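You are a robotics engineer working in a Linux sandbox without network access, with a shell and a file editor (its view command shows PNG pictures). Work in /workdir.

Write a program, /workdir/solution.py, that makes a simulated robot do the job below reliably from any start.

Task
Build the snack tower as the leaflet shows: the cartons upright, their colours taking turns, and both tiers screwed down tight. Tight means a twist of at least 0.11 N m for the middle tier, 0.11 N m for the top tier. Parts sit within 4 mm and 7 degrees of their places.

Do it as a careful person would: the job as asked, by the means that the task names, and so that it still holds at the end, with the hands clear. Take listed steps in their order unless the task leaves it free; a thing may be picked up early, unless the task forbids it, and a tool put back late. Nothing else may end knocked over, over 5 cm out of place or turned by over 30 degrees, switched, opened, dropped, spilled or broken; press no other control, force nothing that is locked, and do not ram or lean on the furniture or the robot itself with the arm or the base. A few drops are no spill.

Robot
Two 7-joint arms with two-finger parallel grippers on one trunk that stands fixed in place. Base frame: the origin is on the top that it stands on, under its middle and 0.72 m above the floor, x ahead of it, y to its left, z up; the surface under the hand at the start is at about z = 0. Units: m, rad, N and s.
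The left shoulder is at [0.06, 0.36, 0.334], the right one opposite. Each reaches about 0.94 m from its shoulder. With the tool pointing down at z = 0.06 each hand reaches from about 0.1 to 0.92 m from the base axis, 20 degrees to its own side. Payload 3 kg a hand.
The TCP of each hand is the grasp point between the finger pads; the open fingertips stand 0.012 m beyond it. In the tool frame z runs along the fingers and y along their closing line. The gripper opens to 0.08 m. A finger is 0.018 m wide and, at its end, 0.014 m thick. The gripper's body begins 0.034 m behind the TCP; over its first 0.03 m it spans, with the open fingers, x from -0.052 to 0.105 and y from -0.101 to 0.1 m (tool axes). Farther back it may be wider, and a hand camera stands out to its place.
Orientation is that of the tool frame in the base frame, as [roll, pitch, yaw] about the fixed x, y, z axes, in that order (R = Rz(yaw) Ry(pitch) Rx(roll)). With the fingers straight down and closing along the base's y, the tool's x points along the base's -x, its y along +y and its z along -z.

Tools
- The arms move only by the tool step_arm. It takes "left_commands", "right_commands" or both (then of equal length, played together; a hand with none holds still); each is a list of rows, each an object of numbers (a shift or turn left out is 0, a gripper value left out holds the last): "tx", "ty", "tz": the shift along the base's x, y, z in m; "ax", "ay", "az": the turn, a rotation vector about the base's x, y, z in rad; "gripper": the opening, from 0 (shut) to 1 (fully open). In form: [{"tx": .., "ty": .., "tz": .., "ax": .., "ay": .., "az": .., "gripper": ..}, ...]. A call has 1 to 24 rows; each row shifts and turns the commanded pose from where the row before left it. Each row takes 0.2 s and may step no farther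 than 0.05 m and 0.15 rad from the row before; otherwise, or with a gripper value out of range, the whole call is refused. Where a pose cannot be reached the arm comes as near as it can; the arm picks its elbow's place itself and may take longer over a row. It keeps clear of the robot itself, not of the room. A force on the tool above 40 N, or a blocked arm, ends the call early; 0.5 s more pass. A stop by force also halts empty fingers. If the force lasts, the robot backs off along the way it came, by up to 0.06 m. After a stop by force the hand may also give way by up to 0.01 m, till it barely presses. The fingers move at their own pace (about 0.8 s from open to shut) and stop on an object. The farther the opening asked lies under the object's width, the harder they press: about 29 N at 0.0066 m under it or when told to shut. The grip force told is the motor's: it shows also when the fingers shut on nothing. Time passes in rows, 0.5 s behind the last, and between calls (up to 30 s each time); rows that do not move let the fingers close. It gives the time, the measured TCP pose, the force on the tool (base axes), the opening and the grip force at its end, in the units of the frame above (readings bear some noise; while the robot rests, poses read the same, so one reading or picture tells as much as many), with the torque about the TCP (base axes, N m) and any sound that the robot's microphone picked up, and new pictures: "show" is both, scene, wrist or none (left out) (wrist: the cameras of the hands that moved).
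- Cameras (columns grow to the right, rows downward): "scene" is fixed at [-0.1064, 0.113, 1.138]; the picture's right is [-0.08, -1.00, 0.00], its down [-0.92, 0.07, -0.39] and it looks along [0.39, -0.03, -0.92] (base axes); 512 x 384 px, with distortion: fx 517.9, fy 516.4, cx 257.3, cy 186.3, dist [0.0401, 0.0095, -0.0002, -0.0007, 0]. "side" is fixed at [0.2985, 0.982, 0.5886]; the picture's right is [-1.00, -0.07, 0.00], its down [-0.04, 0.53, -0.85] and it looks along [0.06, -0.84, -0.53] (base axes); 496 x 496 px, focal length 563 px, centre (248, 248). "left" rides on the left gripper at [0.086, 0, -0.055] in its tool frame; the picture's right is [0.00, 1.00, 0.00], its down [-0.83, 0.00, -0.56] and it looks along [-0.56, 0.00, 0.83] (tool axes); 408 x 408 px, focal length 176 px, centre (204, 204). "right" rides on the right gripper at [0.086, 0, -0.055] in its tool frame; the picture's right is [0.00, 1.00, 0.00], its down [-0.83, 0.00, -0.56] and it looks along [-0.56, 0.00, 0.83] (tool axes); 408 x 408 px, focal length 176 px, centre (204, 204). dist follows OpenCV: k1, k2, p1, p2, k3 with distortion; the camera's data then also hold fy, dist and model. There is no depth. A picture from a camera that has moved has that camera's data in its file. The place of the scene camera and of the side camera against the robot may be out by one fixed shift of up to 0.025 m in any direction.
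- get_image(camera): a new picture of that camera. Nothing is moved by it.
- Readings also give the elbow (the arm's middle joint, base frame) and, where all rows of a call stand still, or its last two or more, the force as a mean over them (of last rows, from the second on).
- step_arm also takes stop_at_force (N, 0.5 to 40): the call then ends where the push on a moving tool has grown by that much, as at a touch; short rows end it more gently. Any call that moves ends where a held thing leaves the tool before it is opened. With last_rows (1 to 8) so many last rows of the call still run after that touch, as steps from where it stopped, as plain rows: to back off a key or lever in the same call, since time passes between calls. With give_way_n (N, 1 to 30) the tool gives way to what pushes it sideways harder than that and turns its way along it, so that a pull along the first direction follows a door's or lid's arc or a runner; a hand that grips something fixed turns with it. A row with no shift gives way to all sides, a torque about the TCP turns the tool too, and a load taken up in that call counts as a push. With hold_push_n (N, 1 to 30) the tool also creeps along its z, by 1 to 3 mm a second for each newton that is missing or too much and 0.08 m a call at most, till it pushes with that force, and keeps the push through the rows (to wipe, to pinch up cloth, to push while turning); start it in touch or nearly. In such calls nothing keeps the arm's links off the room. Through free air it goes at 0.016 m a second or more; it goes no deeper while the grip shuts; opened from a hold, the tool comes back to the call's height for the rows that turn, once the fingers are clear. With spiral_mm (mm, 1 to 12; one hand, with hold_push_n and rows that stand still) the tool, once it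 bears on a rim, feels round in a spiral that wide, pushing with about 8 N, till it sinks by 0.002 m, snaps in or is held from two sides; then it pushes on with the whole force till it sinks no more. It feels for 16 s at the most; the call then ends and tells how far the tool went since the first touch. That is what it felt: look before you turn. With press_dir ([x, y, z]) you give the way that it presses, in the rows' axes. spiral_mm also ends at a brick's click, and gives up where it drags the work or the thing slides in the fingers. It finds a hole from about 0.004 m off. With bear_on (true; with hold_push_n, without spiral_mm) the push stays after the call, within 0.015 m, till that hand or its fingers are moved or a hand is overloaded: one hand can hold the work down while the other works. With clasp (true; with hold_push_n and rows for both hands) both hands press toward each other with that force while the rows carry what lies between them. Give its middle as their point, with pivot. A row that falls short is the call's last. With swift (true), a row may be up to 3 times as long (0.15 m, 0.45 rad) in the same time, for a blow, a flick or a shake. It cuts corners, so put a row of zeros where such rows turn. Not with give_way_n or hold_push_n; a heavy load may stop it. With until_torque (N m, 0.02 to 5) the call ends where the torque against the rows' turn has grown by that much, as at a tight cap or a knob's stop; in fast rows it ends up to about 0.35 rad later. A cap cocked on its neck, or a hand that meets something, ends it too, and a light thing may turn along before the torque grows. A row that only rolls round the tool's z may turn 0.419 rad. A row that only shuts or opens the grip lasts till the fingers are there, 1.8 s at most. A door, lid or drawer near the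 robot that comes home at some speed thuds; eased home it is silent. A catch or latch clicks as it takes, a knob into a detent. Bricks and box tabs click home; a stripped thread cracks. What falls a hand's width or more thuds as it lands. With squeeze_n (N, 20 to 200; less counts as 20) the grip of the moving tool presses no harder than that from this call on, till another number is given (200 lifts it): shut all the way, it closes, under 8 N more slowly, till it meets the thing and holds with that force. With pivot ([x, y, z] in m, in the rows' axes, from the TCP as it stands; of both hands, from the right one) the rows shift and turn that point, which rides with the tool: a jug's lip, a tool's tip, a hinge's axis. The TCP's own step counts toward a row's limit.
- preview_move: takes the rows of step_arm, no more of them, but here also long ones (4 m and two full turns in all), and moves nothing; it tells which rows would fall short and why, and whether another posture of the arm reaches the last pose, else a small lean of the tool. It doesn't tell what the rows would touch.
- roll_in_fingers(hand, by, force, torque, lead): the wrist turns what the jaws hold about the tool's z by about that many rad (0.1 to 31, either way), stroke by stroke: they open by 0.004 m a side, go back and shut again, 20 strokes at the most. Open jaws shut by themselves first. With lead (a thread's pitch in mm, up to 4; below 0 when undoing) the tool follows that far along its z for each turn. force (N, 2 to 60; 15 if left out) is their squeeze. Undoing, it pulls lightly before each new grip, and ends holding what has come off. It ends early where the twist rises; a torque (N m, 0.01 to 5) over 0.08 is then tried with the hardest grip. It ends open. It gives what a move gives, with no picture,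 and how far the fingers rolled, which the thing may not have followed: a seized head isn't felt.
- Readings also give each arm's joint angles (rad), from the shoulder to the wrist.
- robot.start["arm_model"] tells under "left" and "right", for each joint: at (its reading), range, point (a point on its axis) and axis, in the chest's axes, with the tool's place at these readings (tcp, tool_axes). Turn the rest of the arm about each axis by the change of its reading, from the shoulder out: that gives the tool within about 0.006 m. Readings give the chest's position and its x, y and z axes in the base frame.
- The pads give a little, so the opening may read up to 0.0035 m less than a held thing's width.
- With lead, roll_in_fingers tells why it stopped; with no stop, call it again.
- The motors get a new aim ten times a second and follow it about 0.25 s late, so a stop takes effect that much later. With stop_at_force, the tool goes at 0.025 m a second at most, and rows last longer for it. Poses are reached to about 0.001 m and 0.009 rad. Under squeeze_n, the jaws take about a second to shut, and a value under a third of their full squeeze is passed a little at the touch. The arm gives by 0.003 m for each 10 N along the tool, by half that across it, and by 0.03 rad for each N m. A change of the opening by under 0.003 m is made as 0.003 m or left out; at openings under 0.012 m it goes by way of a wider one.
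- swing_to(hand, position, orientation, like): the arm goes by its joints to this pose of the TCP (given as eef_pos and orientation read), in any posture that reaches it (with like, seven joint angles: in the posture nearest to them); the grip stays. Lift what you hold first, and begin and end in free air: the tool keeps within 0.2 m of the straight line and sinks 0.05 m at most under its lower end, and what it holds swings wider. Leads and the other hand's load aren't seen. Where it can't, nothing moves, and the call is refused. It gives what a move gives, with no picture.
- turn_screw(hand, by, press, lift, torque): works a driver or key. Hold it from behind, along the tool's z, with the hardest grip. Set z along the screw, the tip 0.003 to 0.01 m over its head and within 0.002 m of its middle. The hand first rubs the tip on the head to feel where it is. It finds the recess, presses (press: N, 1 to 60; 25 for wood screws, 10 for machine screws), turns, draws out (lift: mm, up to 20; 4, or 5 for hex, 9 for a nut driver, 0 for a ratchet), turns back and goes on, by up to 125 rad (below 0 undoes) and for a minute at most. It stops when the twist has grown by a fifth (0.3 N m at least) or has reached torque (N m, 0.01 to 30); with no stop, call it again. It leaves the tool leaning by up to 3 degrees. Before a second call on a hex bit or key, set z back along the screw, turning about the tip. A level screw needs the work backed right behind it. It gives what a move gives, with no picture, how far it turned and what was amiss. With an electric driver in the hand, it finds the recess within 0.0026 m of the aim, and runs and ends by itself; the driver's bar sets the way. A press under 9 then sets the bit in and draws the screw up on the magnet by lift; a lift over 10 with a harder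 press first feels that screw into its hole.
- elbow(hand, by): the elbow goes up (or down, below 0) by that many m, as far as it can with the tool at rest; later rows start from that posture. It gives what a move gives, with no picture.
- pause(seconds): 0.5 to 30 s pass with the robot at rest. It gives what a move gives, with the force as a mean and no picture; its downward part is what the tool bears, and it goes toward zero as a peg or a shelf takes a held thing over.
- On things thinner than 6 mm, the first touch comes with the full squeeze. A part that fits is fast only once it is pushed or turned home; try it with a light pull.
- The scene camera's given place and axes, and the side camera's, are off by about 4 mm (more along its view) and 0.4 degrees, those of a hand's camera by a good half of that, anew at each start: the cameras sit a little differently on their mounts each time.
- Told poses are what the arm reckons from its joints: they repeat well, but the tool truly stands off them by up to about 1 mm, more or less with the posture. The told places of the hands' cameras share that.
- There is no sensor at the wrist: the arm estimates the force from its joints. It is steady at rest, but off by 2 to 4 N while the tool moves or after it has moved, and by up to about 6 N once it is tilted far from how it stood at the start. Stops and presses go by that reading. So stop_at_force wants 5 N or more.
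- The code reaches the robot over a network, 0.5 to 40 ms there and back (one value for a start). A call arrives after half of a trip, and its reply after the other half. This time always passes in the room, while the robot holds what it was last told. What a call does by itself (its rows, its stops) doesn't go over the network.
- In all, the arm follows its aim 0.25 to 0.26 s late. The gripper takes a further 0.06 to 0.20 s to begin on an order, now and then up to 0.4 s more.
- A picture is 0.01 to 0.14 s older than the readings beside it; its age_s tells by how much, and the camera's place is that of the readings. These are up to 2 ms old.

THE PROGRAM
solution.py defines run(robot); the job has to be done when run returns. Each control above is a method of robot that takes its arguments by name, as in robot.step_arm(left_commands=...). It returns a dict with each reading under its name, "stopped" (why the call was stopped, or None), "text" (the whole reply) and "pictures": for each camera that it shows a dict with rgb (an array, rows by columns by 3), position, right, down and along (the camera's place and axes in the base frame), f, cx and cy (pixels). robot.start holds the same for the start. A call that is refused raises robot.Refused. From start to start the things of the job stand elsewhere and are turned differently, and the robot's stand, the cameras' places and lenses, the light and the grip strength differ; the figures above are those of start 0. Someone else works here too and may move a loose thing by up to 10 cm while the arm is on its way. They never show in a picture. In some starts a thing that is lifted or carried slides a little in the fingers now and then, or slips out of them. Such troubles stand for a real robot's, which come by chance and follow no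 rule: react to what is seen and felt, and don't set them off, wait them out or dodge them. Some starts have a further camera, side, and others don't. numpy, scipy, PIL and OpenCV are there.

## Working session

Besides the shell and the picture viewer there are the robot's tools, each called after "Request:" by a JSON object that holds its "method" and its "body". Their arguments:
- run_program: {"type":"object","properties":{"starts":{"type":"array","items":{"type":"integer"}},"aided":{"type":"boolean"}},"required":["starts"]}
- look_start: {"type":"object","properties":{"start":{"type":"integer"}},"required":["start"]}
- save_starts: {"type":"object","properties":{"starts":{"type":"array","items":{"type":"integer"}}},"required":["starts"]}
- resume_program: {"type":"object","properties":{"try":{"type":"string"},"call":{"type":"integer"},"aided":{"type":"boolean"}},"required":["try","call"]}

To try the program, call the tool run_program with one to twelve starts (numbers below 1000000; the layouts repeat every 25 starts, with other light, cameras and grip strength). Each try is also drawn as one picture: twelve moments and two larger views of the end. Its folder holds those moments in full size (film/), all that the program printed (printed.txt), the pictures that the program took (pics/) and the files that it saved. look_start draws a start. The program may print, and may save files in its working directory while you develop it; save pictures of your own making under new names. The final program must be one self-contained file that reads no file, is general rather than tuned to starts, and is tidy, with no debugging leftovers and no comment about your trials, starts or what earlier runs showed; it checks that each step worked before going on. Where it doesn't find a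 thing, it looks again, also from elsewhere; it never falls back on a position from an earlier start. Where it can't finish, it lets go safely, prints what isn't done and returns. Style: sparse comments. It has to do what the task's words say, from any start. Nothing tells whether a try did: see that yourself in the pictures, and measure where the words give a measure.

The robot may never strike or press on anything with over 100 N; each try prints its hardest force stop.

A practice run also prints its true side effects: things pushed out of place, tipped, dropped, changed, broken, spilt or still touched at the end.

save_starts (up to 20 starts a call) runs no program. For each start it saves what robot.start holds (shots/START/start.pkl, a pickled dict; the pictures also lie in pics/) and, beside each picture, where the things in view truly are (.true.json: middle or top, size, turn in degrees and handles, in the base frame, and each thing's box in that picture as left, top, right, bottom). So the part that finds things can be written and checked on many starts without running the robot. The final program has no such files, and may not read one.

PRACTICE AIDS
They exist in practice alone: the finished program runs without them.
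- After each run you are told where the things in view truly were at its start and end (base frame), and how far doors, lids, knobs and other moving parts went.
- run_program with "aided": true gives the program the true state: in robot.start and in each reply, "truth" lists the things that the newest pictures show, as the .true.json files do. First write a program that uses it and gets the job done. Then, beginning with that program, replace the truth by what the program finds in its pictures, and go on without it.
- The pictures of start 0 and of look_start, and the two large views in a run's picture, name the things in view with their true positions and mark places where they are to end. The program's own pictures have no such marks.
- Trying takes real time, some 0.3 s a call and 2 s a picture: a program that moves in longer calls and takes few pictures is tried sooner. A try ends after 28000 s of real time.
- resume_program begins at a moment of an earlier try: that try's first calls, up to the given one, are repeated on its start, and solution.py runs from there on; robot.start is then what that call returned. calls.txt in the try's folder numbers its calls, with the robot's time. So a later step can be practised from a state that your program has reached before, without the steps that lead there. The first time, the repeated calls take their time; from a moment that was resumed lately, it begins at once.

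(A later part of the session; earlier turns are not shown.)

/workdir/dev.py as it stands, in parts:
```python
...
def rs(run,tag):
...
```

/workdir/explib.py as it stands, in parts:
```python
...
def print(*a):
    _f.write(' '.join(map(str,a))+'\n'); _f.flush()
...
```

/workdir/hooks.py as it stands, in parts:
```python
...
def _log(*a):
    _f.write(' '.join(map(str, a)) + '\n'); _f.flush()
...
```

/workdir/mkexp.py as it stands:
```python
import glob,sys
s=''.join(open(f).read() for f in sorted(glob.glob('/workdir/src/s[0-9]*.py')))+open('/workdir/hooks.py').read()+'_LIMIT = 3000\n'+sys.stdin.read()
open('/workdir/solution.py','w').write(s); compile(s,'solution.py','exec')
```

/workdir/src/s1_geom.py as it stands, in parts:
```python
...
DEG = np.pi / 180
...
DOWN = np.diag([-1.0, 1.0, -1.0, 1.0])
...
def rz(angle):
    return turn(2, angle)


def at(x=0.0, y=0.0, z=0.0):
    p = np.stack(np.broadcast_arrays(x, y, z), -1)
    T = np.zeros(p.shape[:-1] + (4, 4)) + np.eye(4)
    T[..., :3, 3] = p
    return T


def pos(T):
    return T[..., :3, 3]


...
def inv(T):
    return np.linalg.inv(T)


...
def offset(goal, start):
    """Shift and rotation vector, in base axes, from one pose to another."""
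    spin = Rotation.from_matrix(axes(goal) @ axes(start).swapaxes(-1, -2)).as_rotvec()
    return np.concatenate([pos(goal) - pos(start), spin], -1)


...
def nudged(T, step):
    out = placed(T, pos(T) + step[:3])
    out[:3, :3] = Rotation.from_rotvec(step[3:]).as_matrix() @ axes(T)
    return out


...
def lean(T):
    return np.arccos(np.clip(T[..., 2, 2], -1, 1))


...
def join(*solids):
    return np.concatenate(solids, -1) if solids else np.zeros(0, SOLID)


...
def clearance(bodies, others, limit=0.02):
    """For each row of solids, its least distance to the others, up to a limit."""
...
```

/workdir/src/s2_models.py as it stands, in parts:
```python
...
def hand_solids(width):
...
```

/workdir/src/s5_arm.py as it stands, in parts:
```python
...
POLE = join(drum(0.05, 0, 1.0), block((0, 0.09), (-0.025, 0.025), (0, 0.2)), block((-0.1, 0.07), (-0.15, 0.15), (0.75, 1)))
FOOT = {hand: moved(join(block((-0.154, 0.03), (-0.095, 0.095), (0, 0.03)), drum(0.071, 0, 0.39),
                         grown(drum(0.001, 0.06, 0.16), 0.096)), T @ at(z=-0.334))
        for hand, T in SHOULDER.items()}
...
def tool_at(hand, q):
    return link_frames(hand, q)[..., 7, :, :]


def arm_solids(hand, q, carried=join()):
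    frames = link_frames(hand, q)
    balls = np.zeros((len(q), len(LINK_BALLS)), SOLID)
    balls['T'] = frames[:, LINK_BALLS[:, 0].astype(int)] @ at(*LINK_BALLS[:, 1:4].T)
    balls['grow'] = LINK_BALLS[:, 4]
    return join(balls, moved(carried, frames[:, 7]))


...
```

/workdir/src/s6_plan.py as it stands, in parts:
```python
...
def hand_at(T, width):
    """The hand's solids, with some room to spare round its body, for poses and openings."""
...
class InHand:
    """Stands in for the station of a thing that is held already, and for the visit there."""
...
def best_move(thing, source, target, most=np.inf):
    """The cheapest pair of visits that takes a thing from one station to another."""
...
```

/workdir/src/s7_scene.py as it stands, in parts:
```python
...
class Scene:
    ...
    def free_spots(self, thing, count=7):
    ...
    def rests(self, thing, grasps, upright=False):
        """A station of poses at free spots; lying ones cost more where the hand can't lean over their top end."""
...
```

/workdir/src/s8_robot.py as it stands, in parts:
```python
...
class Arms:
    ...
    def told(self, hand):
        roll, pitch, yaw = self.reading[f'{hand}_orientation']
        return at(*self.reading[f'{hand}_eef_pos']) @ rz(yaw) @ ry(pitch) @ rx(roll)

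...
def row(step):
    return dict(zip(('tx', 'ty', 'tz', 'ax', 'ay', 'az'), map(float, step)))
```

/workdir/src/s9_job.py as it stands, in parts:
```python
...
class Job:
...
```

```bash
cd /workdir && export OMP_NUM_THREADS=1 && cat dev.py | head -60; grep -B3 -m3 'fell short' runs/025_start12/out.txt | cut -c1-190; echo; grep -B3 -m3 'fell short' runs/025_start16/out.txt | cut -c1-190; grep -n -i 'refus' runs/025_start3/calls.txt | head -5; sed -n 28,40p runs/025_start3/calls.txt | cut -c1-260
```

```text
import glob, pickle, time, sys, os
from util import save, grid
exec(''.join(open(f).read() for f in sorted(glob.glob('/workdir/src/s[0-9]*.py'))))
np.set_printoptions(precision=4,suppress=True,linewidth=170)
def tool_of(st,h):
    T=at(*st[h+'_eef_pos']); T[:3,:3]=Rotation.from_euler('xyz',st[h+'_orientation']).as_matrix(); return T
def logviews(path,cal=True):
    out=[]; L=[l for l in pickle.load(open(path+'/log.pkl','rb')) if l['cam'] in('left','right')]
    f=path+'/skew.pkl'
    if not os.path.exists(f): pickle.dump({h:camera_skew([l['pic'] for l in L if l['cam']==h][:6],.08) for h in set(l['cam'] for l in L)},open(f,'wb'))
    sk=pickle.load(open(f,'rb'))
    for l in L:
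        h=l['cam']; st=l['state']; o='left' if h=='right' else 'right'
        B=moved(grown(hand_solids(st[h+'_width'])[:6],.002),tool_of(st,h))
        if 'arm_solids' in globals(): B=join(B,arm_solids(o,np.array([st[o+'_joint angles']]),hand_solids(st[o+'_width']))[0])
        v=View(l['pic'],B,sk[h] if cal else np.eye(4)); v.hand=h; v.log=l; v.width=st[h+'_width']; v.skew=sk[h]; out.append(v)
    return out
def orthos(V,z,res=.002,x=(.8,0),y=(.8,-.85)):
    X,Y=np.meshgrid(np.arange(x[0],x[1],-res),np.arange(y[0],y[1],-res),indexing='ij'); P=np.stack([X,Y,X*0+z],-1); A=[]
    for v in V:
        px,d=v.project(P); im=lookup(v.rgb,px); im[~v.shows(px)|((px[...,1]>245)&(np.abs(px[...,0]-204)>60))|(d<.05)]=np.nan; A.append(im)
    A=np.sort(np.array(A),0); n=(~np.isnan(A)).sum(0)
    return np.nan_to_num(np.take_along_axis(A,(n//2)[None].clip(0,len(V)-1),0)[0]).clip(0,255).astype(np.uint8)
def overlay(v,items,k=3,crop=None,others=None,size=None):
    im=cv2.resize(np.clip(v.rgb,0,255).astype(np.uint8),None,fx=k,fy=k,interpolation=cv2.INTER_CUBIC); P=[]
    for sh,T in items:
        e=open_edges(v,sh,T,join() if others is None else others,most=2000)
        for p,pl in zip(e['pixel'],e['plain']):
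            cv2.circle(im,tuple(np.round(((p+.5)*k-.5)*8).astype(int)),5 if k<3 else 8,(0,160,255) if pl else (0,255,0),-1,cv2.LINE_AA,3); P.append(p)
    if crop and P:
        P=np.array(P); c=(P.min(0)+P.max(0))/2; r=np.ptp(P,axis=0).max()/2+crop
        a=np.maximum((c-r)*k,0).astype(int); b=((c+r)*k).astype(int); im=im[a[1]:b[1],a[0]:b[0]]
    if size: s=size/max(im.shape[:2]); im=cv2.resize(im,None,fx=s,fy=s,interpolation=cv2.INTER_AREA if s<1 else cv2.INTER_LINEAR)
    return im
def backp(v,u,w,z):
    d=axes(v.T)@np.r_[(np.array([u,w])-v.centre)/v.f,1]; o=pos(v.T); return o+d*(z-o[2])/d[2]
def tri(*obs):
    A=np.zeros((3,3));b=np.zeros(3)
    for v,u,w in obs:
        d=unit(axes(v.T)@np.r_[(np.array([u,w])-v.centre)/v.f,1]); M=np.eye(3)-np.outer(d,d); A+=M; b+=M@pos(v.T)
    return np.linalg.solve(A,b)
SURVEYS={**{s:f'runs/004_start{s}' for s in range(4)},**{s:f'runs/005_start{s}' for s in(4,5,6,7,9,10,11)},**{s:f'runs/006_start{s}' for s in(8,12,13,14,15,16,17,18,19,20,21,23)}}
def rv(run,n):
    d=pickle.load(open(f'/workdir/runs/{run}/v{n}.pkl','rb')); v=View(d['pic'],d['blockers'],d['skew']); v.n=n; v.state=d['state']; v.hand=d['hand']; return v
def rs(run,tag):
    d=pickle.load(open(f'/workdir/runs/{run}/{tag if isinstance(tag,str) else "s%d"%tag}.pkl','rb')); sc=Scene(); sc.mishaps=d['mishaps']; C={}; sc.held=None
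    for t in d['things']:
        th=Thing.__new__(Thing); th.__dict__.update(t); th.shape=SHAPES[t['kind']]; th.tight|=th.kind not in TIERS
        for n in t['views']:
            if n not in C: C[n]=rv(run,n); C[n].T=C[n].tool@MOUNT@d['skew'][C[n].hand]
        th.views=[C[n] for n in t['views']]; sc.things.append(th)
        if t['held']: sc.held=th
    sc.d=d; return sc
def show(run,ns,name='a',k=2,size=None,c=3,marks=True):
    ims=[]
    for n in ns:
        v=rv(run,n); sc=rs(run,n) if os.path.exists(f'/workdir/runs/{run}/s{n}.pkl') else Scene()
        ims.append(overlay(v,[(t.shape,t.T) for t in sc.things if t.shape.radius<.15 and (marks is True or t.kind in marks)],k,others=sc.solids() if sc.things else None,size=size))
    save(name,grid(ims,min(c,len(ims))))
   22 28.9 swin l dq 0.01 e(0.2 0.1 -0.4) q[ 0.9  0.8  0.5  1.4 -0.3  1.  -0.8] z174.2 w80.0 
   23 29.8 swin l dq 0.03 e(0.1 0.0 -0.4) q[ 1.   0.9  0.5  1.3 -0.4  1.1 -0.9] z149.9 w80.0 
   24 32.4 step l n4 by(-29.8 -17.3 -23.6|0.6 -2.9 -12.9) e(7.4 4.3 6.4|-0.1 0.3 3.4) F[1.4, 0.5, 0.5] Tz -0.1 z132.7 w80.0 
SETBACK a swing fell short: None
--
   130 187.2 step l n1 by(-2.9 0.8 -3.2|0.3 0.1 -0.5) e(0.1 -0.3 -0.0|-0.3 -0.1 -0.2) F[0.7, 1.4, 1.1] Tz -0.01 z112.6 w17.9 
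   131 188.2 step l n1 by(-5.9 2.7 -7.9|1.2 0.2 -0.7) e(-0.3 0.5 -0.3|0.1 0.0 0.1) F[1.0, 1.1, -0.5] Tz -0.15 z104.4 w17.9 
   132 189.0 step l n2 by(-11.1 3.4 -11.7|1.6 0.4 -1.4) e(9.1 -3.2 10.1|-1.2 -0.2 1.0) F[0.5, 1.1, 0.8] Tz -0.11 z102.8 w17.9 
SETBACK a swing fell short: None

   174 271.4 swin l dq 0.00 e(0.1 -0.4 0.1) q[ 0.8  0.8  0.6  1.6 -0.5  0.7 -1.2] z121.6 w30.9 
   175 273.7 step l n6 by(-39.6 -56.7 11.6|-2.8 -2.8 -8.5) e(-0.0 0.0 -0.2|-0.1 0.3 -0.1) F[1.4, -0.1, 1.7] Tz -0.22 z133.0 w30.9 
   176 275.6 step l n4 by(-6.9 -43.5 15.9|-3.4 -3.2 -2.7) e(3.1 22.1 -7.5|1.9 1.6 1.5) F[0.6, 0.3, 0.3] Tz -0.23 z141.4 w30.9 
SETBACK a swing fell short: None
MOVE roll lollipop[ 0.229 -0.419  0.018] lean 74 -> [ 0.258 -0.412  0.018] lean 74 left cost 13.9 w0 tilt 15/15 spare -0.008 yaw -83
   177 278.6 swin l dq 0.04 e(-0.0 -0.1 -0.3) q[ 0.8  1.   1.   1.1 -0.9  1.1 -1.2] z288.5 w30.9 
   178 279.7 step l n12 by(0.1 -0.0 -139.6|0.8 0.1 -0.3) e(0.2 0.0 115.1|-0.9 -0.3 0.3) F[-1.1, 0.7, 1.5] Tz -0.17 z264.0 w30.9 
SETBACK a swing fell short: None
MOVE roll lollipop[ 0.229 -0.419  0.018] lean 74 -> [ 0.258 -0.412  0.018] lean 74 left cost 15.6 w0 tilt 15/15 spare -0.008 yaw -83
   179 281.7 step l n10 by(-0.2 -0.0 -115.1|0.9 0.3 -0.3) e(0.1 0.0 115.3|-0.9 -0.3 0.3) F[-1.1, 0.6, 1.5] Tz -0.16 z264.2 w30.9 
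SETBACK a swing fell short: None
28 42.6 s step_arm
29 43.4 s step_arm
30 44.3 s step_arm
31 47.4 s step_arm
32 48.2 s step_arm
33 49.1 s step_arm
34 49.9 s step_arm
35 50.8 s step_arm
36 51.6 s step_arm
37 52.5 s step_arm
38 53.4 s step_arm
39 54.2 s step_arm
40 55.1 s step_arm
```

```bash
cd /workdir && export OMP_NUM_THREADS=1 && cat > t5.py <<'E'
from dev import *
def rep(run,tag,q=None,dp=None):
    sc=rs(run,tag); ql,qr=sc.d['q']['left'],sc.d['q']['right']
    if q is not None: ql=np.array(q)
    print(run,'L',ql.round(2),pos(tool_at('left',ql)),'R',qr.round(2),pos(tool_at('right',qr)))
    A=arm_solids('left',ql[None],hand_solids(0))[0]; B=join(arm_solids('right',qr[None],hand_solids(0.08))[0],FOOT['right'],POLE)
    D=np.array([[clearance(A[None,i:i+1],B[j:j+1],0.2)[0] for j in range(len(B))] for i in range(len(A))])
    for k in np.argsort(D,axis=None)[:7]:
        i,j=np.unravel_index(k,D.shape); print('  ',i,j,round(D[i,j],3),pos(A['T'][i]).round(2),pos(B['T'][j]).round(2))
rep('025_start3','end')
rep('025_start16','end',[ 0.8 , 1.03  , 1.  , 1.12, -0.9 , 1.1, -1.2])
E
python t5.py; sed -n 1,24p runs/025_start3/out.txt | cut -c1-160 | grep -n swin; grep -c . runs/025_start3/out.txt
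```

```text
025_start3 L [ 0.75  1.19  1.05  1.15 -1.    1.3  -1.66] [ 0.2413 -0.3781  0.1467] R [-0.01 -0.65  0.    1.85  0.    1.61  0.3 ] [ 0.4134 -0.3604  0.6854]
   32 38 0.035 [ 0.25 -0.38  0.22] [ 0.06 -0.36  0.11]
   23 37 0.054 [ 0.24 -0.38  0.39] [ 0.06 -0.36  0.2 ]
   35 38 0.055 [ 0.24 -0.38  0.27] [ 0.06 -0.36  0.11]
   32 37 0.056 [ 0.25 -0.38  0.22] [ 0.06 -0.36  0.2 ]
   24 37 0.058 [ 0.24 -0.38  0.33] [ 0.06 -0.36  0.2 ]
   22 37 0.059 [ 0.25 -0.33  0.35] [ 0.06 -0.36  0.2 ]
   35 37 0.06 [ 0.24 -0.38  0.27] [ 0.06 -0.36  0.2 ]
025_start16 L [ 0.8   1.03  1.    1.12 -0.9   1.1  -1.2 ] [ 0.2273 -0.4327  0.2647] R [-0.02 -0.65  0.    1.84  0.01  1.6  -1.81] [ 0.4152 -0.3611  0.6863]
   32 37 0.044 [ 0.24 -0.41  0.33] [ 0.06 -0.36  0.2 ]
   35 37 0.045 [ 0.22 -0.4   0.38] [ 0.06 -0.36  0.2 ]
   32 3 0.052 [ 0.24 -0.41  0.33] [ 0.06 -0.38  0.33]
   34 37 0.053 [ 0.22 -0.4   0.39] [ 0.06 -0.36  0.2 ]
   32 2 0.054 [ 0.24 -0.41  0.33] [ 0.06 -0.43  0.33]
   24 37 0.054 [ 0.22 -0.38  0.44] [ 0.06 -0.36  0.2 ]
   31 37 0.054 [ 0.22 -0.41  0.33] [ 0.06 -0.36  0.2 ]
9:   19 23.9 swin r dq 0.01 e(-0.7 -0.3 0.4) q[-0.  -0.7  0.   1.8  0.   1.6  0.3] z686.3 w80.1 
11:   20 29.8 swin l dq 0.04 e(-0.1 -0.0 -0.2) q[ 1.1  1.   0.3  1.1 -0.3  1.1 -2. ] z146.9 w80.1 
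14:   23 34.9 swin l dq 0.04 e(-0.5 -0.2 0.1) q[ 1.1  1.1  0.3  1.  -0.3  1.  -2. ] z57.8 w0.0 
24:SETBACK a swing fell short: None
65
```

```bash
cd /workdir && export OMP_NUM_THREADS=1 && python mkexp.py <<'E'
def _run(robot):
    j=Job(robot); a=j.arms; out=[]
    T0=a.told('left')
    def pv(rows):
        r=robot.preview_move(left_commands=[row(w) for w in rows]); return r
    r=pv([np.array([-.015,.005,.0097,.02,.03,.08])]); _log(r['text'][:900]); _log([k for k in r])
    for w in ([0,0,.05,0,0,0],[.05,0,0,0,0,0],[0,.05,0,0,0,0],[-.05,0,0,0,0,0],[0,-.05,0,0,0,0]):
        _log(w,pv([np.array(w)])['text'][:400])
    for yaw in (0,45,90,135,180,-90):
        for z in (0.03,0.06,0.1,0.15,0.2,0.26,0.32):
            S=at(.36,-.36,z)@rz(yaw*DEG)@DOWN
            w0=np.r_[.12,0,0,0,0,0]
            t=pv([w0,offset(S,nudged(T0,w0)),np.r_[-.25,0,0,0,0,0]])['text']
            _log(yaw,z,t[:330].replace('\n',' '))
E
```

```text
(no output)
```

Request:
{"method": "resume_program", "body": {"try": "025_start3", "call": 31}}

```text
start 3: the program ran to its end; ended at 48 s after 48 calls; force stops 0; side effects: none; picture: runs/026_start3/film.png
truly, at the start (base frame, m): gold tower base middle [0.393, 0.059, 0.062], turned -171.0 degrees; red biscuit carton middle [0.467, 0.496, 0.052], turned -34.0 degrees; teal biscuit carton middle [0.421, 0.233, 0.052], turned 175.0 degrees; red biscuit carton middle [0.271, 0.278, 0.052], turned 119.0 degrees; teal biscuit carton middle [0.226, 0.503, 0.011], turned -137.0 degrees; red biscuit carton middle [0.329, 0.468, 0.052], turned -120.0 degrees; teal biscuit carton middle [0.384, 0.394, 0.052], turned -7.0 degrees; pink sweet carton middle [0.305, 0.339, 0.036], turned 118.0 degrees; yellow sweet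 carton middle [0.339, 0.296, 0.036], turned 83.0 degrees; pink sweet carton middle [0.253, 0.188, 0.009], turned 3.0 degrees; yellow sweet carton middle [0.382, 0.312, 0.036], turned 75.0 degrees; purple ribbon hoop middle [0.501, -0.373, 0.018], turned 53.0 degrees; orange lollipop middle [0.327, -0.281, 0.015], turned -3.0 degrees; orange lollipop middle [0.268, -0.357, 0.015], turned 8.0 degrees; orange lollipop middle [0.263, -0.276, 0.013], turned 133.0 degrees; middle tier middle [0.267, -0.154, 0.047], turned 174.0 degrees
truly, at the end (base frame, m): gold tower base middle [0.393, 0.059, 0.062], turned -171.0 degrees; red biscuit carton middle [0.467, 0.496, 0.052], turned -34.0 degrees; teal biscuit carton middle [0.421, 0.233, 0.052], turned 175.0 degrees; red biscuit carton middle [0.271, 0.278, 0.052], turned 119.0 degrees; teal biscuit carton middle [0.226, 0.503, 0.011], turned -137.0 degrees; red biscuit carton middle [0.329, 0.468, 0.052], turned -120.0 degrees; teal biscuit carton middle [0.384, 0.394, 0.052], turned -7.0 degrees; pink sweet carton middle [0.305, 0.339, 0.036], turned 118.0 degrees; yellow sweet carton middle [0.339, 0.296, 0.036], turned 83.0 degrees; pink sweet carton middle [0.253, 0.188, 0.009], turned 3.0 degrees; yellow sweet carton middle [0.382, 0.312, 0.036], turned 75.0 degrees; purple ribbon hoop middle [0.501, -0.373, 0.018], turned 53.0 degrees; orange lollipop middle [0.327, -0.281, 0.015], turned -3.0 degrees; orange lollipop middle [0.249, -0.352, 0.01], turned 163.0 degrees; orange lollipop middle [0.263, -0.276, 0.013], turned 133.0 degrees; middle tier middle [0.267, -0.154, 0.047], turned 174.0 degrees
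```

```bash
cd /workdir && d=$(ls -d runs/0*_start3 | tail -1); echo $d; head -12 $d/out.txt | cut -c1-500
```

```text
runs/026_start3
left hand would fall short: row 1 (row 1: the arm would meet the other arm; short by 0.018 m and 0.087 rad; no clear posture reaches the last pose from here; it does with the tool turned by [-0.262, 0.035, 0.0] rad about the base axes)
['stopped', 'text', 'left hand would fall short', 'pictures']
[0, 0, 0.05, 0, 0, 0] every row is in reach
[0.05, 0, 0, 0, 0, 0] every row is in reach
[0, 0.05, 0, 0, 0, 0] every row is in reach
[-0.05, 0, 0, 0, 0, 0] left hand would fall short: row 1 (row 1: the arm would meet the other arm; short by 0.05 m and 0.0 rad; no clear posture reaches the last pose from here; it does with the tool turned by [-0.14, 0.227, 0.0] rad about the base axes)
[0, -0.05, 0, 0, 0, 0] left hand would fall short: row 1 (row 1: the arm would meet the other arm; short by 0.05 m and 0.0 rad; no clear posture reaches the last pose from here; it does with the tool turned by [-0.436, -0.279, 0.0] rad about the base axes)
0 0.03 left hand would fall short: row 2, 3 (row 2: joint 7 at its end (1 is at the shoulder); short by 0.045 m and 1.1 rad; no clear posture reaches the last pose from here)
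0 0.06 left hand would fall short: row 2, 3 (row 2: joint 7 at its end (1 is at the shoulder); short by 0.033 m and 1.1 rad; no clear posture reaches the last pose from here)
0 0.1 left hand would fall short: row 2, 3 (row 2: joint 7 at its end (1 is at the shoulder); short by 0.019 m and 1.1 rad; no clear posture reaches the last pose from here)
0 0.15 left hand would fall short: row 2, 3 (row 2: joint 7 at its end (1 is at the shoulder); short by 0.007 m and 1.1 rad; no clear posture reaches the last pose from here)
0 0.2 left hand would fall short: row 2, 3 (row 2: joint 7 at its end (1 is at the shoulder); short by 0.021 m and 1.1 rad; no clear posture reaches the last pose from here)
```

```bash
cd /workdir && tail -n +8 runs/026_start3/out.txt | sed 's/left hand would fall short: //; s/; no clear.*//; s/(1 is at the shoulder)//' | cut -c1-130 | grep -v 'joint 7'
```

```text
90 0.03 row 3 (row 3: the arm would meet the robot's body; short by 0.154 m and 0.0 rad
90 0.06 row 3 (row 3: the arm would meet the robot's body; short by 0.154 m and 0.0 rad
90 0.1 row 3 (row 3: the arm would meet the robot's body; short by 0.154 m and 0.0 rad
90 0.15 row 3 (row 3: the arm would meet the other arm; short by 0.123 m and 0.0 rad
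90 0.2 row 3 (row 3: the arm would meet the other arm; short by 0.114 m and 0.0 rad
90 0.26 row 3 (row 3: the arm would meet the other arm; short by 0.123 m and 0.0 rad
90 0.32 row 3 (row 3: the arm would meet the other arm; short by 0.112 m and 0.0 rad
135 0.03 row 3 (row 3: the arm would meet the robot's body; short by 0.123 m and 0.0 rad
135 0.06 row 3 (row 3: the arm would meet the robot's body; short by 0.117 m and 0.0 rad
135 0.1 row 3 (row 3: the arm would meet the other arm; short by 0.117 m and 0.0 rad
135 0.15 row 3 (row 3: the arm would meet the other arm; short by 0.125 m and 0.0 rad
135 0.2 row 3 (row 3: the arm would meet the other arm; short by 0.113 m and 0.0 rad
135 0.26 row 3 (row 3: the arm would meet the other arm; short by 0.108 m and 0.0 rad
135 0.32 row 3 (row 3: the arm would meet the other arm; short by 0.093 m and 0.0 rad
180 0.03 row 3 (row 3: the arm would meet the robot's body; short by 0.105 m and 0.0 rad
180 0.06 row 3 (row 3: the arm would meet the robot's body; short by 0.105 m and 0.0 rad
180 0.1 row 3 (row 3: the arm would meet the other arm; short by 0.119 m and 0.0 rad
180 0.15 row 3 (row 3: the arm would meet the other arm; short by 0.125 m and 0.0 rad
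180 0.2 row 3 (row 3: the arm would meet the other arm; short by 0.1 m and 0.0 rad
180 0.26 row 3 (row 3: the arm would meet the other arm; short by 0.075 m and 0.0 rad
180 0.32 row 3 (row 3: the arm would meet the other arm; short by 0.065 m and 0.0 rad
-90 0.03 row 3 (row 3: the arm would meet the robot's body; short by 0.156 m and 0.0 rad
-90 0.06 row 3 (row 3: the arm would meet the robot's body; short by 0.156 m and 0.0 rad
-90 0.1 row 3 (row 3: the arm would meet the robot's body; short by 0.153 m and 0.0 rad
-90 0.15 row 3 (row 3: the arm would meet the other arm; short by 0.13 m and 0.0 rad
-90 0.2 row 3 (row 3: the arm would meet the other arm; short by 0.12 m and 0.0 rad
-90 0.26 row 3 (row 3: the arm would meet the other arm; short by 0.123 m and 0.0 rad
-90 0.32 row 3 (row 3: the arm would meet the other arm; short by 0.113 m and 0.0 rad
END [] real 78 cpu 1
```

```bash
cd /workdir && sed -n '/^def find_painted/,/^def print_evidence/p' src/s4_find.py | head -90; grep -v '^   ' runs/025_start16/out.txt | cut -c1-150 | sed -n '1,200p' | grep -n -A4 'lollipop\[ 0.2[23]' | head -60
```

```text
def find_painted(kind, wanted, views, others, height):
    """Up to so many cartons or lollipops of a kind, apart from those among the other solids."""
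    volume, corner = paint_volume('orange' if kind == 'lollipop' else kind, views, others, height)
    carve(volume, corner, others[others['paint'] != 'brown'])
    found = []
    for _ in range(wanted + 5):
        smooth = ndimage.uniform_filter(volume, 4 if kind == 'lollipop' else 6, mode='constant')
        if smooth.max() < 0.05 or sum(thing.quality > 0.55 for thing in found) >= wanted:
            break
        seed = np.array(np.unravel_index(smooth.argmax(), smooth.shape)) * CELL + corner - CELL / 2
        if kind == 'lollipop':
            guesses = lollipop_guesses(seed, best_views(views, seed, 5))
        else:
            guesses = carton_guesses(CARTONS[kind], volume, corner, seed)
        taken = ball(seed, 0.018)
        if guesses:
            thing = best_fit(kind, guesses, views, join(others, solids_of(found)), (5, 3, 2))
            core = thing.shape.solids[0]
            inside = in_volume(volume, corner, apply(thing.T, sphere_points(60) * (0.9 * core['half'] + 0.5 * core['grow'])))
            thing.quality *= np.clip(0.6 + 1.3 * inside.mean(), 0, 1)
            if thing.quality > 0.3 and clearance(thing.solids[None], solids_of(found))[0] > -0.004:
                found.append(thing)
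                taken = join(ball(seed, 0.008), grown(thing.solids, 0.002))
        carve(volume, corner, taken)
    return sorted(found, key=lambda thing: -thing.quality)[:wanted]


def find_hoop(views, others, seats):
    """The hoop lying flat, on its seat, or at any slant along a circle through three spots of its paint."""
    found = [find_round('hoop', views, others)]
    if found[0].quality < 0.6:
        volume, corner = paint_volume('purple', views, others, 0.16)
        spots = np.vstack([np.argwhere(volume > 0.2), np.zeros((1, 3))]) * CELL + corner
        a, b, c = spots[np.random.default_rng(0).integers(len(spots), size=(3, 6000))]
        u, v, n = a - c, b - c, cross(a - c, b - c)
        centres = c + cross(dot(u, u)[:, None] * v - dot(v, v)[:, None] * u, n) / (2 * dot(n, n)[:, None] + 1e-12)
        n = unit(n * np.sign(n[:, 2:]))
        poses = at(*centres.T) @ rz(np.arctan2(n[:, 1], n[:, 0])) @ ry(np.arccos(np.minimum(n[:, 2], 1))) @ at(z=-HOOP_HEIGHT / 2)
        ring = (around(30)[:, None, :3, 0] * HOOP_RADIUS + np.outer([0.2, 0.8], UP) * HOOP_HEIGHT).reshape(-1, 3)
        scores = in_volume(volume, corner, apply(poses, ring)).mean(1)
        found += [fit_round('hoop', T, views, others, LOOSE) for T in [*seats[:1], *poses[np.argsort(-scores)[:3]]]]
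    return max(found, key=lambda thing: thing.quality)


def centre_on_hole(view, hole):
    """Shifts a view so that it shows a hole just where it is taken to be; tells whether it shows one."""
    shifts = np.stack(mesh(*[np.arange(-0.006, 0.0061, 0.00025)] * 2, [0]), 1) @ axes(view.T).T
    inner, outer = (mean_tone([view], 'brown', hole + shifts[:, None] + radius * around(12)[:, :3, 0]) for radius in (0.002, 0.0053))
    contrast = inner.mean(1) - outer.mean(1) - outer.std(1)
    view.T = at(*-shifts[contrast.argmax()]) @ view.T
    return contrast.max() > 0.15


def without_background(view, background):
    """Paints a view white where it differs from another from the same place, and dark elsewhere; orange stays."""
    change = norm(cv2.GaussianBlur(np.log(view.rgb + 10) - np.log(background.rgb + 10), (0, 0), 0.6))
    floor = 1.5 * np.median(change)
    level_of_grey = 50 + 180 * np.tanh(np.maximum(change - floor, 0) / (floor + 0.1))
    view.rgb = np.where(paint_masks(view)['orange'][..., None], view.rgb, level_of_grey[..., None])
    return view


def fit_held_lollipop(T, views, backgrounds):
    """Its pose near a guess: the head by its colour, the stick by the background that it hides."""
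    T = fit_pose(SHAPES['head'], T, views, join(), (9, 5, 3, 1.5), weight=spread_of(0.003, 0.1))[0]
    views = list(map(without_background, views, backgrounds))
    guesses = [G @ rz(heading(inv(G) @ T)) for G in lollipop_guesses(pos(T), views, range(0, 46, 2))]
    return best_fit('lollipop', [T] + guesses, views, join(), (3, 2, 1.5), spread_of(0.001, 0.1))


def print_evidence(carton, views, others):
12:MOVE roll lollipop[ 0.226 -0.421  0.011] lean 80 -> [ 0.196 -0.421  0.015] lean 80 left cost 10.6 w0 tilt 21/21 spare -0.008 yaw -85
13-  look v20 0.1s lollipop q0.56 d(-3.6 2.1 -0.6|-2.5 -0.4 -1.0) err(-6.3 2.7 -7.1) tilt 77.7/74;
14-  look v21 0.1s lollipop q0.59 d(0.0 4.4 -0.3|3.7 0.6 1.5) err(-7.0 7.4 -5.6) tilt 81.4/74;
15-SETBACK things are not where they were
16:MOVE roll lollipop[ 0.223 -0.415  0.01 ] lean 81 -> [ 0.193 -0.414  0.014] lean 81 right cost 11.3 w0 tilt 15/15 spare -0.008 yaw -85
17-  look v22 0.1s lollipop q0.65 d(0.4 -4.2 0.2|-7.0 -0.3 2.0) err(-7.4 2.4 -8.7) tilt 74.4/74;
18-SETBACK things are not where they were
19:MOVE roll lollipop[ 0.223 -0.419  0.011] lean 74 -> [ 0.193 -0.42   0.015] lean 74 left cost 11.9 w0 tilt 21/21 spare -0.008 yaw -82
20-  look v23 0.1s lollipop q0.61 d(-0.5 -0.3 0.2|1.1 -0.2 -1.4) err(-7.3 2.3 -8.1) tilt 75.5/74;
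21-  look v24 0.1s lollipop q0.61 d(0.0 0.0 0.0|0.0 0.0 0.0) err(-7.3 2.3 -8.1) tilt 75.5/74;
22-SETBACK the fingers met something
23-  look v25 0.1s
24:MOVE roll lollipop[ 0.223 -0.419  0.011] lean 76 -> [ 0.193 -0.419  0.015] lean 76 right cost 13.6 w0 tilt 21/21 spare -0.008 yaw -84
25-  look v26 0.1s lollipop q0.60 d(0.8 0.9 -0.0|-1.0 0.2 0.9) err(-6.9 2.0 -8.5) tilt 74.6/74;
26-  look v27 0.0s lollipop q0.60 d(0.0 0.0 0.0|0.0 0.0 0.0) err(-6.9 2.0 -8.5) tilt 74.6/74;
27-SETBACK the fingers met something
28-  look v28 0.1s
29:MOVE roll lollipop[ 0.223 -0.418  0.011] lean 75 -> [ 0.194 -0.419  0.015] lean 75 left cost 14.4 w0 tilt 21/21 spare -0.008 yaw -83
30-  look v29 0.1s lollipop q0.66 d(-0.1 -2.9 0.9|4.0 -0.5 -3.6) err(-5.2 -0.3 -5.8) tilt 78.5/74;
31-  look v30 0.1s lollipop q0.42 d(-6.8 3.2 -1.0|2.3 0.1 -0.0) err(-12.0 3.0 -5.7) tilt 80.8/74;
32-SETBACK things are not where they were
33-MOVE roll lollipop[ 0.217 -0.418  0.011] lean 81 -> [ 0.187 -0.417  0.015] lean 81 right cost 14.6 w0 tilt 15/15 spare -0.008 yaw -87
--
36:MOVE roll lollipop[ 0.223 -0.42   0.011] lean 77 -> [ 0.193 -0.419  0.015] lean 77 left cost 17.2 w0 tilt 21/21 spare -0.008 yaw -86
37-  look v32 0.1s lollipop q0.62 d(-0.2 0.4 0.2|-0.8 -0.0 0.2) err(-6.4 1.3 -7.6) tilt 76.4/74;
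38-  look v33 0.0s lollipop q0.62 d(0.0 0.0 0.0|0.0 0.0 0.0) err(-6.4 1.3 -7.6) tilt 76.4/74;
39-SETBACK the fingers met something
40-  look v34 0.1s
41:MOVE roll lollipop[ 0.223 -0.419  0.011] lean 76 -> [ 0.193 -0.419  0.015] lean 76 right cost 17.8 w0 tilt 21/21 spare -0.008 yaw -86
42-  look v35 0.1s lollipop q0.66 d(0.7 -1.3 0.7|1.6 -0.1 -0.9) err(-5.3 0.2 -6.1) tilt 78.0/74;
43-  look v36 0.1s lollipop q0.66 d(0.0 0.0 0.0|0.0 0.0 0.0) err(-5.3 0.2 -6.1) tilt 78.0/74;
44-SETBACK the fingers met something
45-  look v37 0.1s
46:MOVE push lollipop[ 0.223 -0.421  0.012] lean 78 -> [ 0.185 -0.307  0.012] lean 78 right cost 13.0 w0 tilt 20/20 spare -0.008 yaw -87
47-  look v38 0.1s lollipop q0.66 d(0.3 -0.8 0.1|2.9 -0.1 -1.3) err(-4.4 -0.3 -4.7) tilt 80.8/74;
48-  look v39 0.1s lollipop q0.53 d(-20.7 -0.3 -0.9|-7.4 -0.7 -2.7) err(-23.7 -1.4 -9.0) tilt 73.4/74;
49-SETBACK things are not where they were
50-MOVE push lollipop[ 0.203 -0.422  0.011] lean 73 -> [ 0.205 -0.302  0.011] lean 73 right cost 11.9 w0 tilt 20/20 spare -0.008 yaw -91
--
56: FOUND [0.2s] lollipop[ 0.23 -0.42  0.02] q0.77 missing {}
57:MOVE aside lollipop[ 0.229 -0.329  0.018] lean 73 -> [ 0.4   -0.174  0.019] lean 82 left cost 6.9 w21 tilt 0/9 spare 0.0 yaw 64
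58-  look v44 0.1s lollipop q0.83 d(-0.1 0.2 0.4|-0.0 0.1 -0.1) err(-1.1 -0.4 -1.1) tilt 73.4/74;
59-  look v45 0.1s lollipop q0.78 d(-0.1 -0.2 0.2|0.3 -0.2 0.0) err(-1.2 -0.6 -1.0) tilt 73.1/74;
60-  look v46 0.1s hold q0.78 (-0.6 -0.0 -0.0|0.0 -0.0 -0.0) err(-2.2 0.7 -1.8) tilt 73.0/75;
61: PUT aside lollipop[ 0.228 -0.33   0.134] lean 73 -> [ 0.4   -0.174  0.019] lean 82 left cost 5.1 w21 tilt 9 [0.1s]
62-  look v47 0.1s hold q0.78 (-0.6 -0.0 -0.0|0.0 -0.0 -0.0) err(-1.5 -0.7 -1.9) tilt 82.4/85;
63-  look v48 0.1s hold q0.78 (-0.6 -0.0 -0.0|0.0 -0.0 -0.0) err(-1.7 -0.7 -2.2) tilt 82.4/85;
64-  look v49 0.0s hold q0.78 (-0.6 -0.0 -0.0|0.0 -0.0 -0.0) err(-1.7 -0.8 -1.7) tilt 82.1/84;
65-  look v50 0.1s lollipop q0.81 d(0.5 0.9 -0.1|-1.4 -0.0 0.1) err(-1.4 0.9 0.4) tilt 83.5/82;
66:MOVE roll lollipop[ 0.229 -0.419  0.018] lean 74 -> [ 0.258 -0.412  0.018] lean 74 left cost 12.2 w0 tilt 15/15 spare -0.008 yaw -83
67-SETBACK a swing fell short: None
68:MOVE roll lollipop[ 0.229 -0.419  0.018] lean 74 -> [ 0.258 -0.412  0.018] lean 74 left cost 13.9 w0 tilt 15/15 spare -0.008 yaw -83
69-SETBACK a swing fell short: None
70:MOVE roll lollipop[ 0.229 -0.419  0.018] lean 74 -> [ 0.258 -0.412  0.018] lean 74 left cost 15.6 w0 tilt 15/15 spare -0.008 yaw -83
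71-SETBACK a swing fell short: None
72-END ['base'] real 361 cpu 34
```

```bash
cd /workdir && for s in 11 12; do grep -v '^   ' runs/025_start$s/out.txt | grep -B4 -A3 'PUT None' | cut -c1-170; done
```

```text
MOVE aside lollipop[ 0.339 -0.443  0.019] lean 81 -> [ 0.42  -0.171  0.019] lean 82 right cost 5.1 w21 tilt 0/1 spare 0.0 yaw 24
  look v20 0.1s lollipop q0.66 d(-1.2 -0.1 2.1|-0.7 2.0 -0.8) err(-0.7 -0.6 2.4) tilt 83.4/82;
  look v21 0.1s lollipop q0.68 d(-0.2 -0.3 -0.4|-0.2 0.4 0.1) err(-1.0 -0.9 2.2) tilt 83.9/82;
  look v22 0.1s hold q0.68 (0.3 0.0 -0.7|0.0 0.0 -0.0) err(-1.0 -0.9 0.4) tilt 71.9/72;
 PUT None [0.0s]
  look v23 0.1s DOUBT lollipop[ 0.42 -0.19  0.02]
  look v24 0.1s DOUBT lollipop[ 0.42 -0.19  0.02]
  look v25 0.1s DOUBT lollipop[ 0.42 -0.19  0.02]
MOVE aside lollipop[ 0.223 -0.378  0.01 ] lean 80 -> [ 0.37  -0.196  0.019] lean 82 right cost 6.4 w21 tilt 10/8 spare 0.0 yaw -172
  look v13 0.1s lollipop q0.87 d(0.2 0.6 0.5|0.3 -1.7 0.4) err(-0.5 0.4 -0.1) tilt 82.2/82;
  look v14 0.1s lollipop q0.85 d(0.4 0.2 0.2|-0.2 1.2 -0.1) err(-0.2 0.5 -0.5) tilt 80.9/82;
  look v15 0.1s hold q0.85 (-0.9 0.0 0.3|-0.0 -0.0 -0.0) err(-0.2 0.2 -0.9) tilt 87.0/89;
 PUT None [0.0s]
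  look v16 0.1s DOUBT lollipop[ 0.23 -0.38  0.02]
  look v17 0.1s DOUBT lollipop[ 0.23 -0.38  0.02]
  look v18 0.1s DOUBT lollipop[ 0.23 -0.38  0.02]
```

```bash
cd /workdir && export OMP_NUM_THREADS=1 && cat > t5.py <<'E'
from dev import *
for run,n in(('025_start11',22),('025_start12',15)):
    sc=rs(run,n); d=sc.d; g=np.array([d['grasp'],d['grasp']]); g['T'][0],g['cost']=inv(d['hold']),(0,1)
    src=InHand(d['hand'],g); t=sc.rests(sc.held,g); print(sc.free_spots(sc.held), t.best)
    print(best_move(sc.held,src,t), np.isfinite(t.cost).sum(), len(t.visits))
    tools=t.poses[:12]@g['T'][0]; print(lean(tools)/DEG, clearance(hand_at(tools,np.full(12,.03)),t.solids))
E
python t5.py
```

```text
(array([[ 0.42  , -0.1911,  0.008 ],
       [ 0.58  ,  0.4889,  0.    ],
       [ 0.36  , -0.3511,  0.008 ],
       [ 0.48  , -0.0711,  0.    ],
       [ 0.22  ,  0.1289,  0.    ],
       [ 0.44  , -0.4111,  0.008 ],
       [ 0.46  , -0.3111,  0.008 ]]), array([1.3981, 1.627 , 1.6388, 1.6881, 1.9096,    inf,    inf])) [[4.5489 4.5491]
 [4.4294 4.4294]]
None 24 0
[167.5016 167.5016 167.5016 167.5016 167.5016 167.5016 167.5016 167.5016 167.5016 167.5016 167.5016 167.5016] [-0.0028 -0.0028 -0.0028 -0.0026 -0.0025 -0.0023 -0.0022 -0.0022 -0.0023 -0.0037 -0.0124 -0.0027]
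(array([[ 0.56  ,  0.5871,  0.    ],
       [ 0.38  , -0.2129,  0.008 ],
       [ 0.22  ,  0.0271,  0.    ],
       [ 0.58  ,  0.4871,  0.    ],
       [ 0.3   , -0.1329,  0.008 ],
       [ 0.46  , -0.1529,  0.008 ],
       [ 0.44  , -0.2929,  0.008 ]]), array([1.1054, 1.218 , 1.6781, 2.032 ,    inf,    inf,    inf])) [[4.429  4.4286]
 [4.2843 4.2845]]
None 48 0
[165.1094 165.1094 165.1094 165.1094 165.1094 165.1094 165.1094 165.1094 165.1094 165.1094 165.1094 165.1094] [-0.002 -0.002 -0.002 -0.002 -0.002 -0.002 -0.002 -0.002 -0.002 -0.002 -0.002 -0.002]
```

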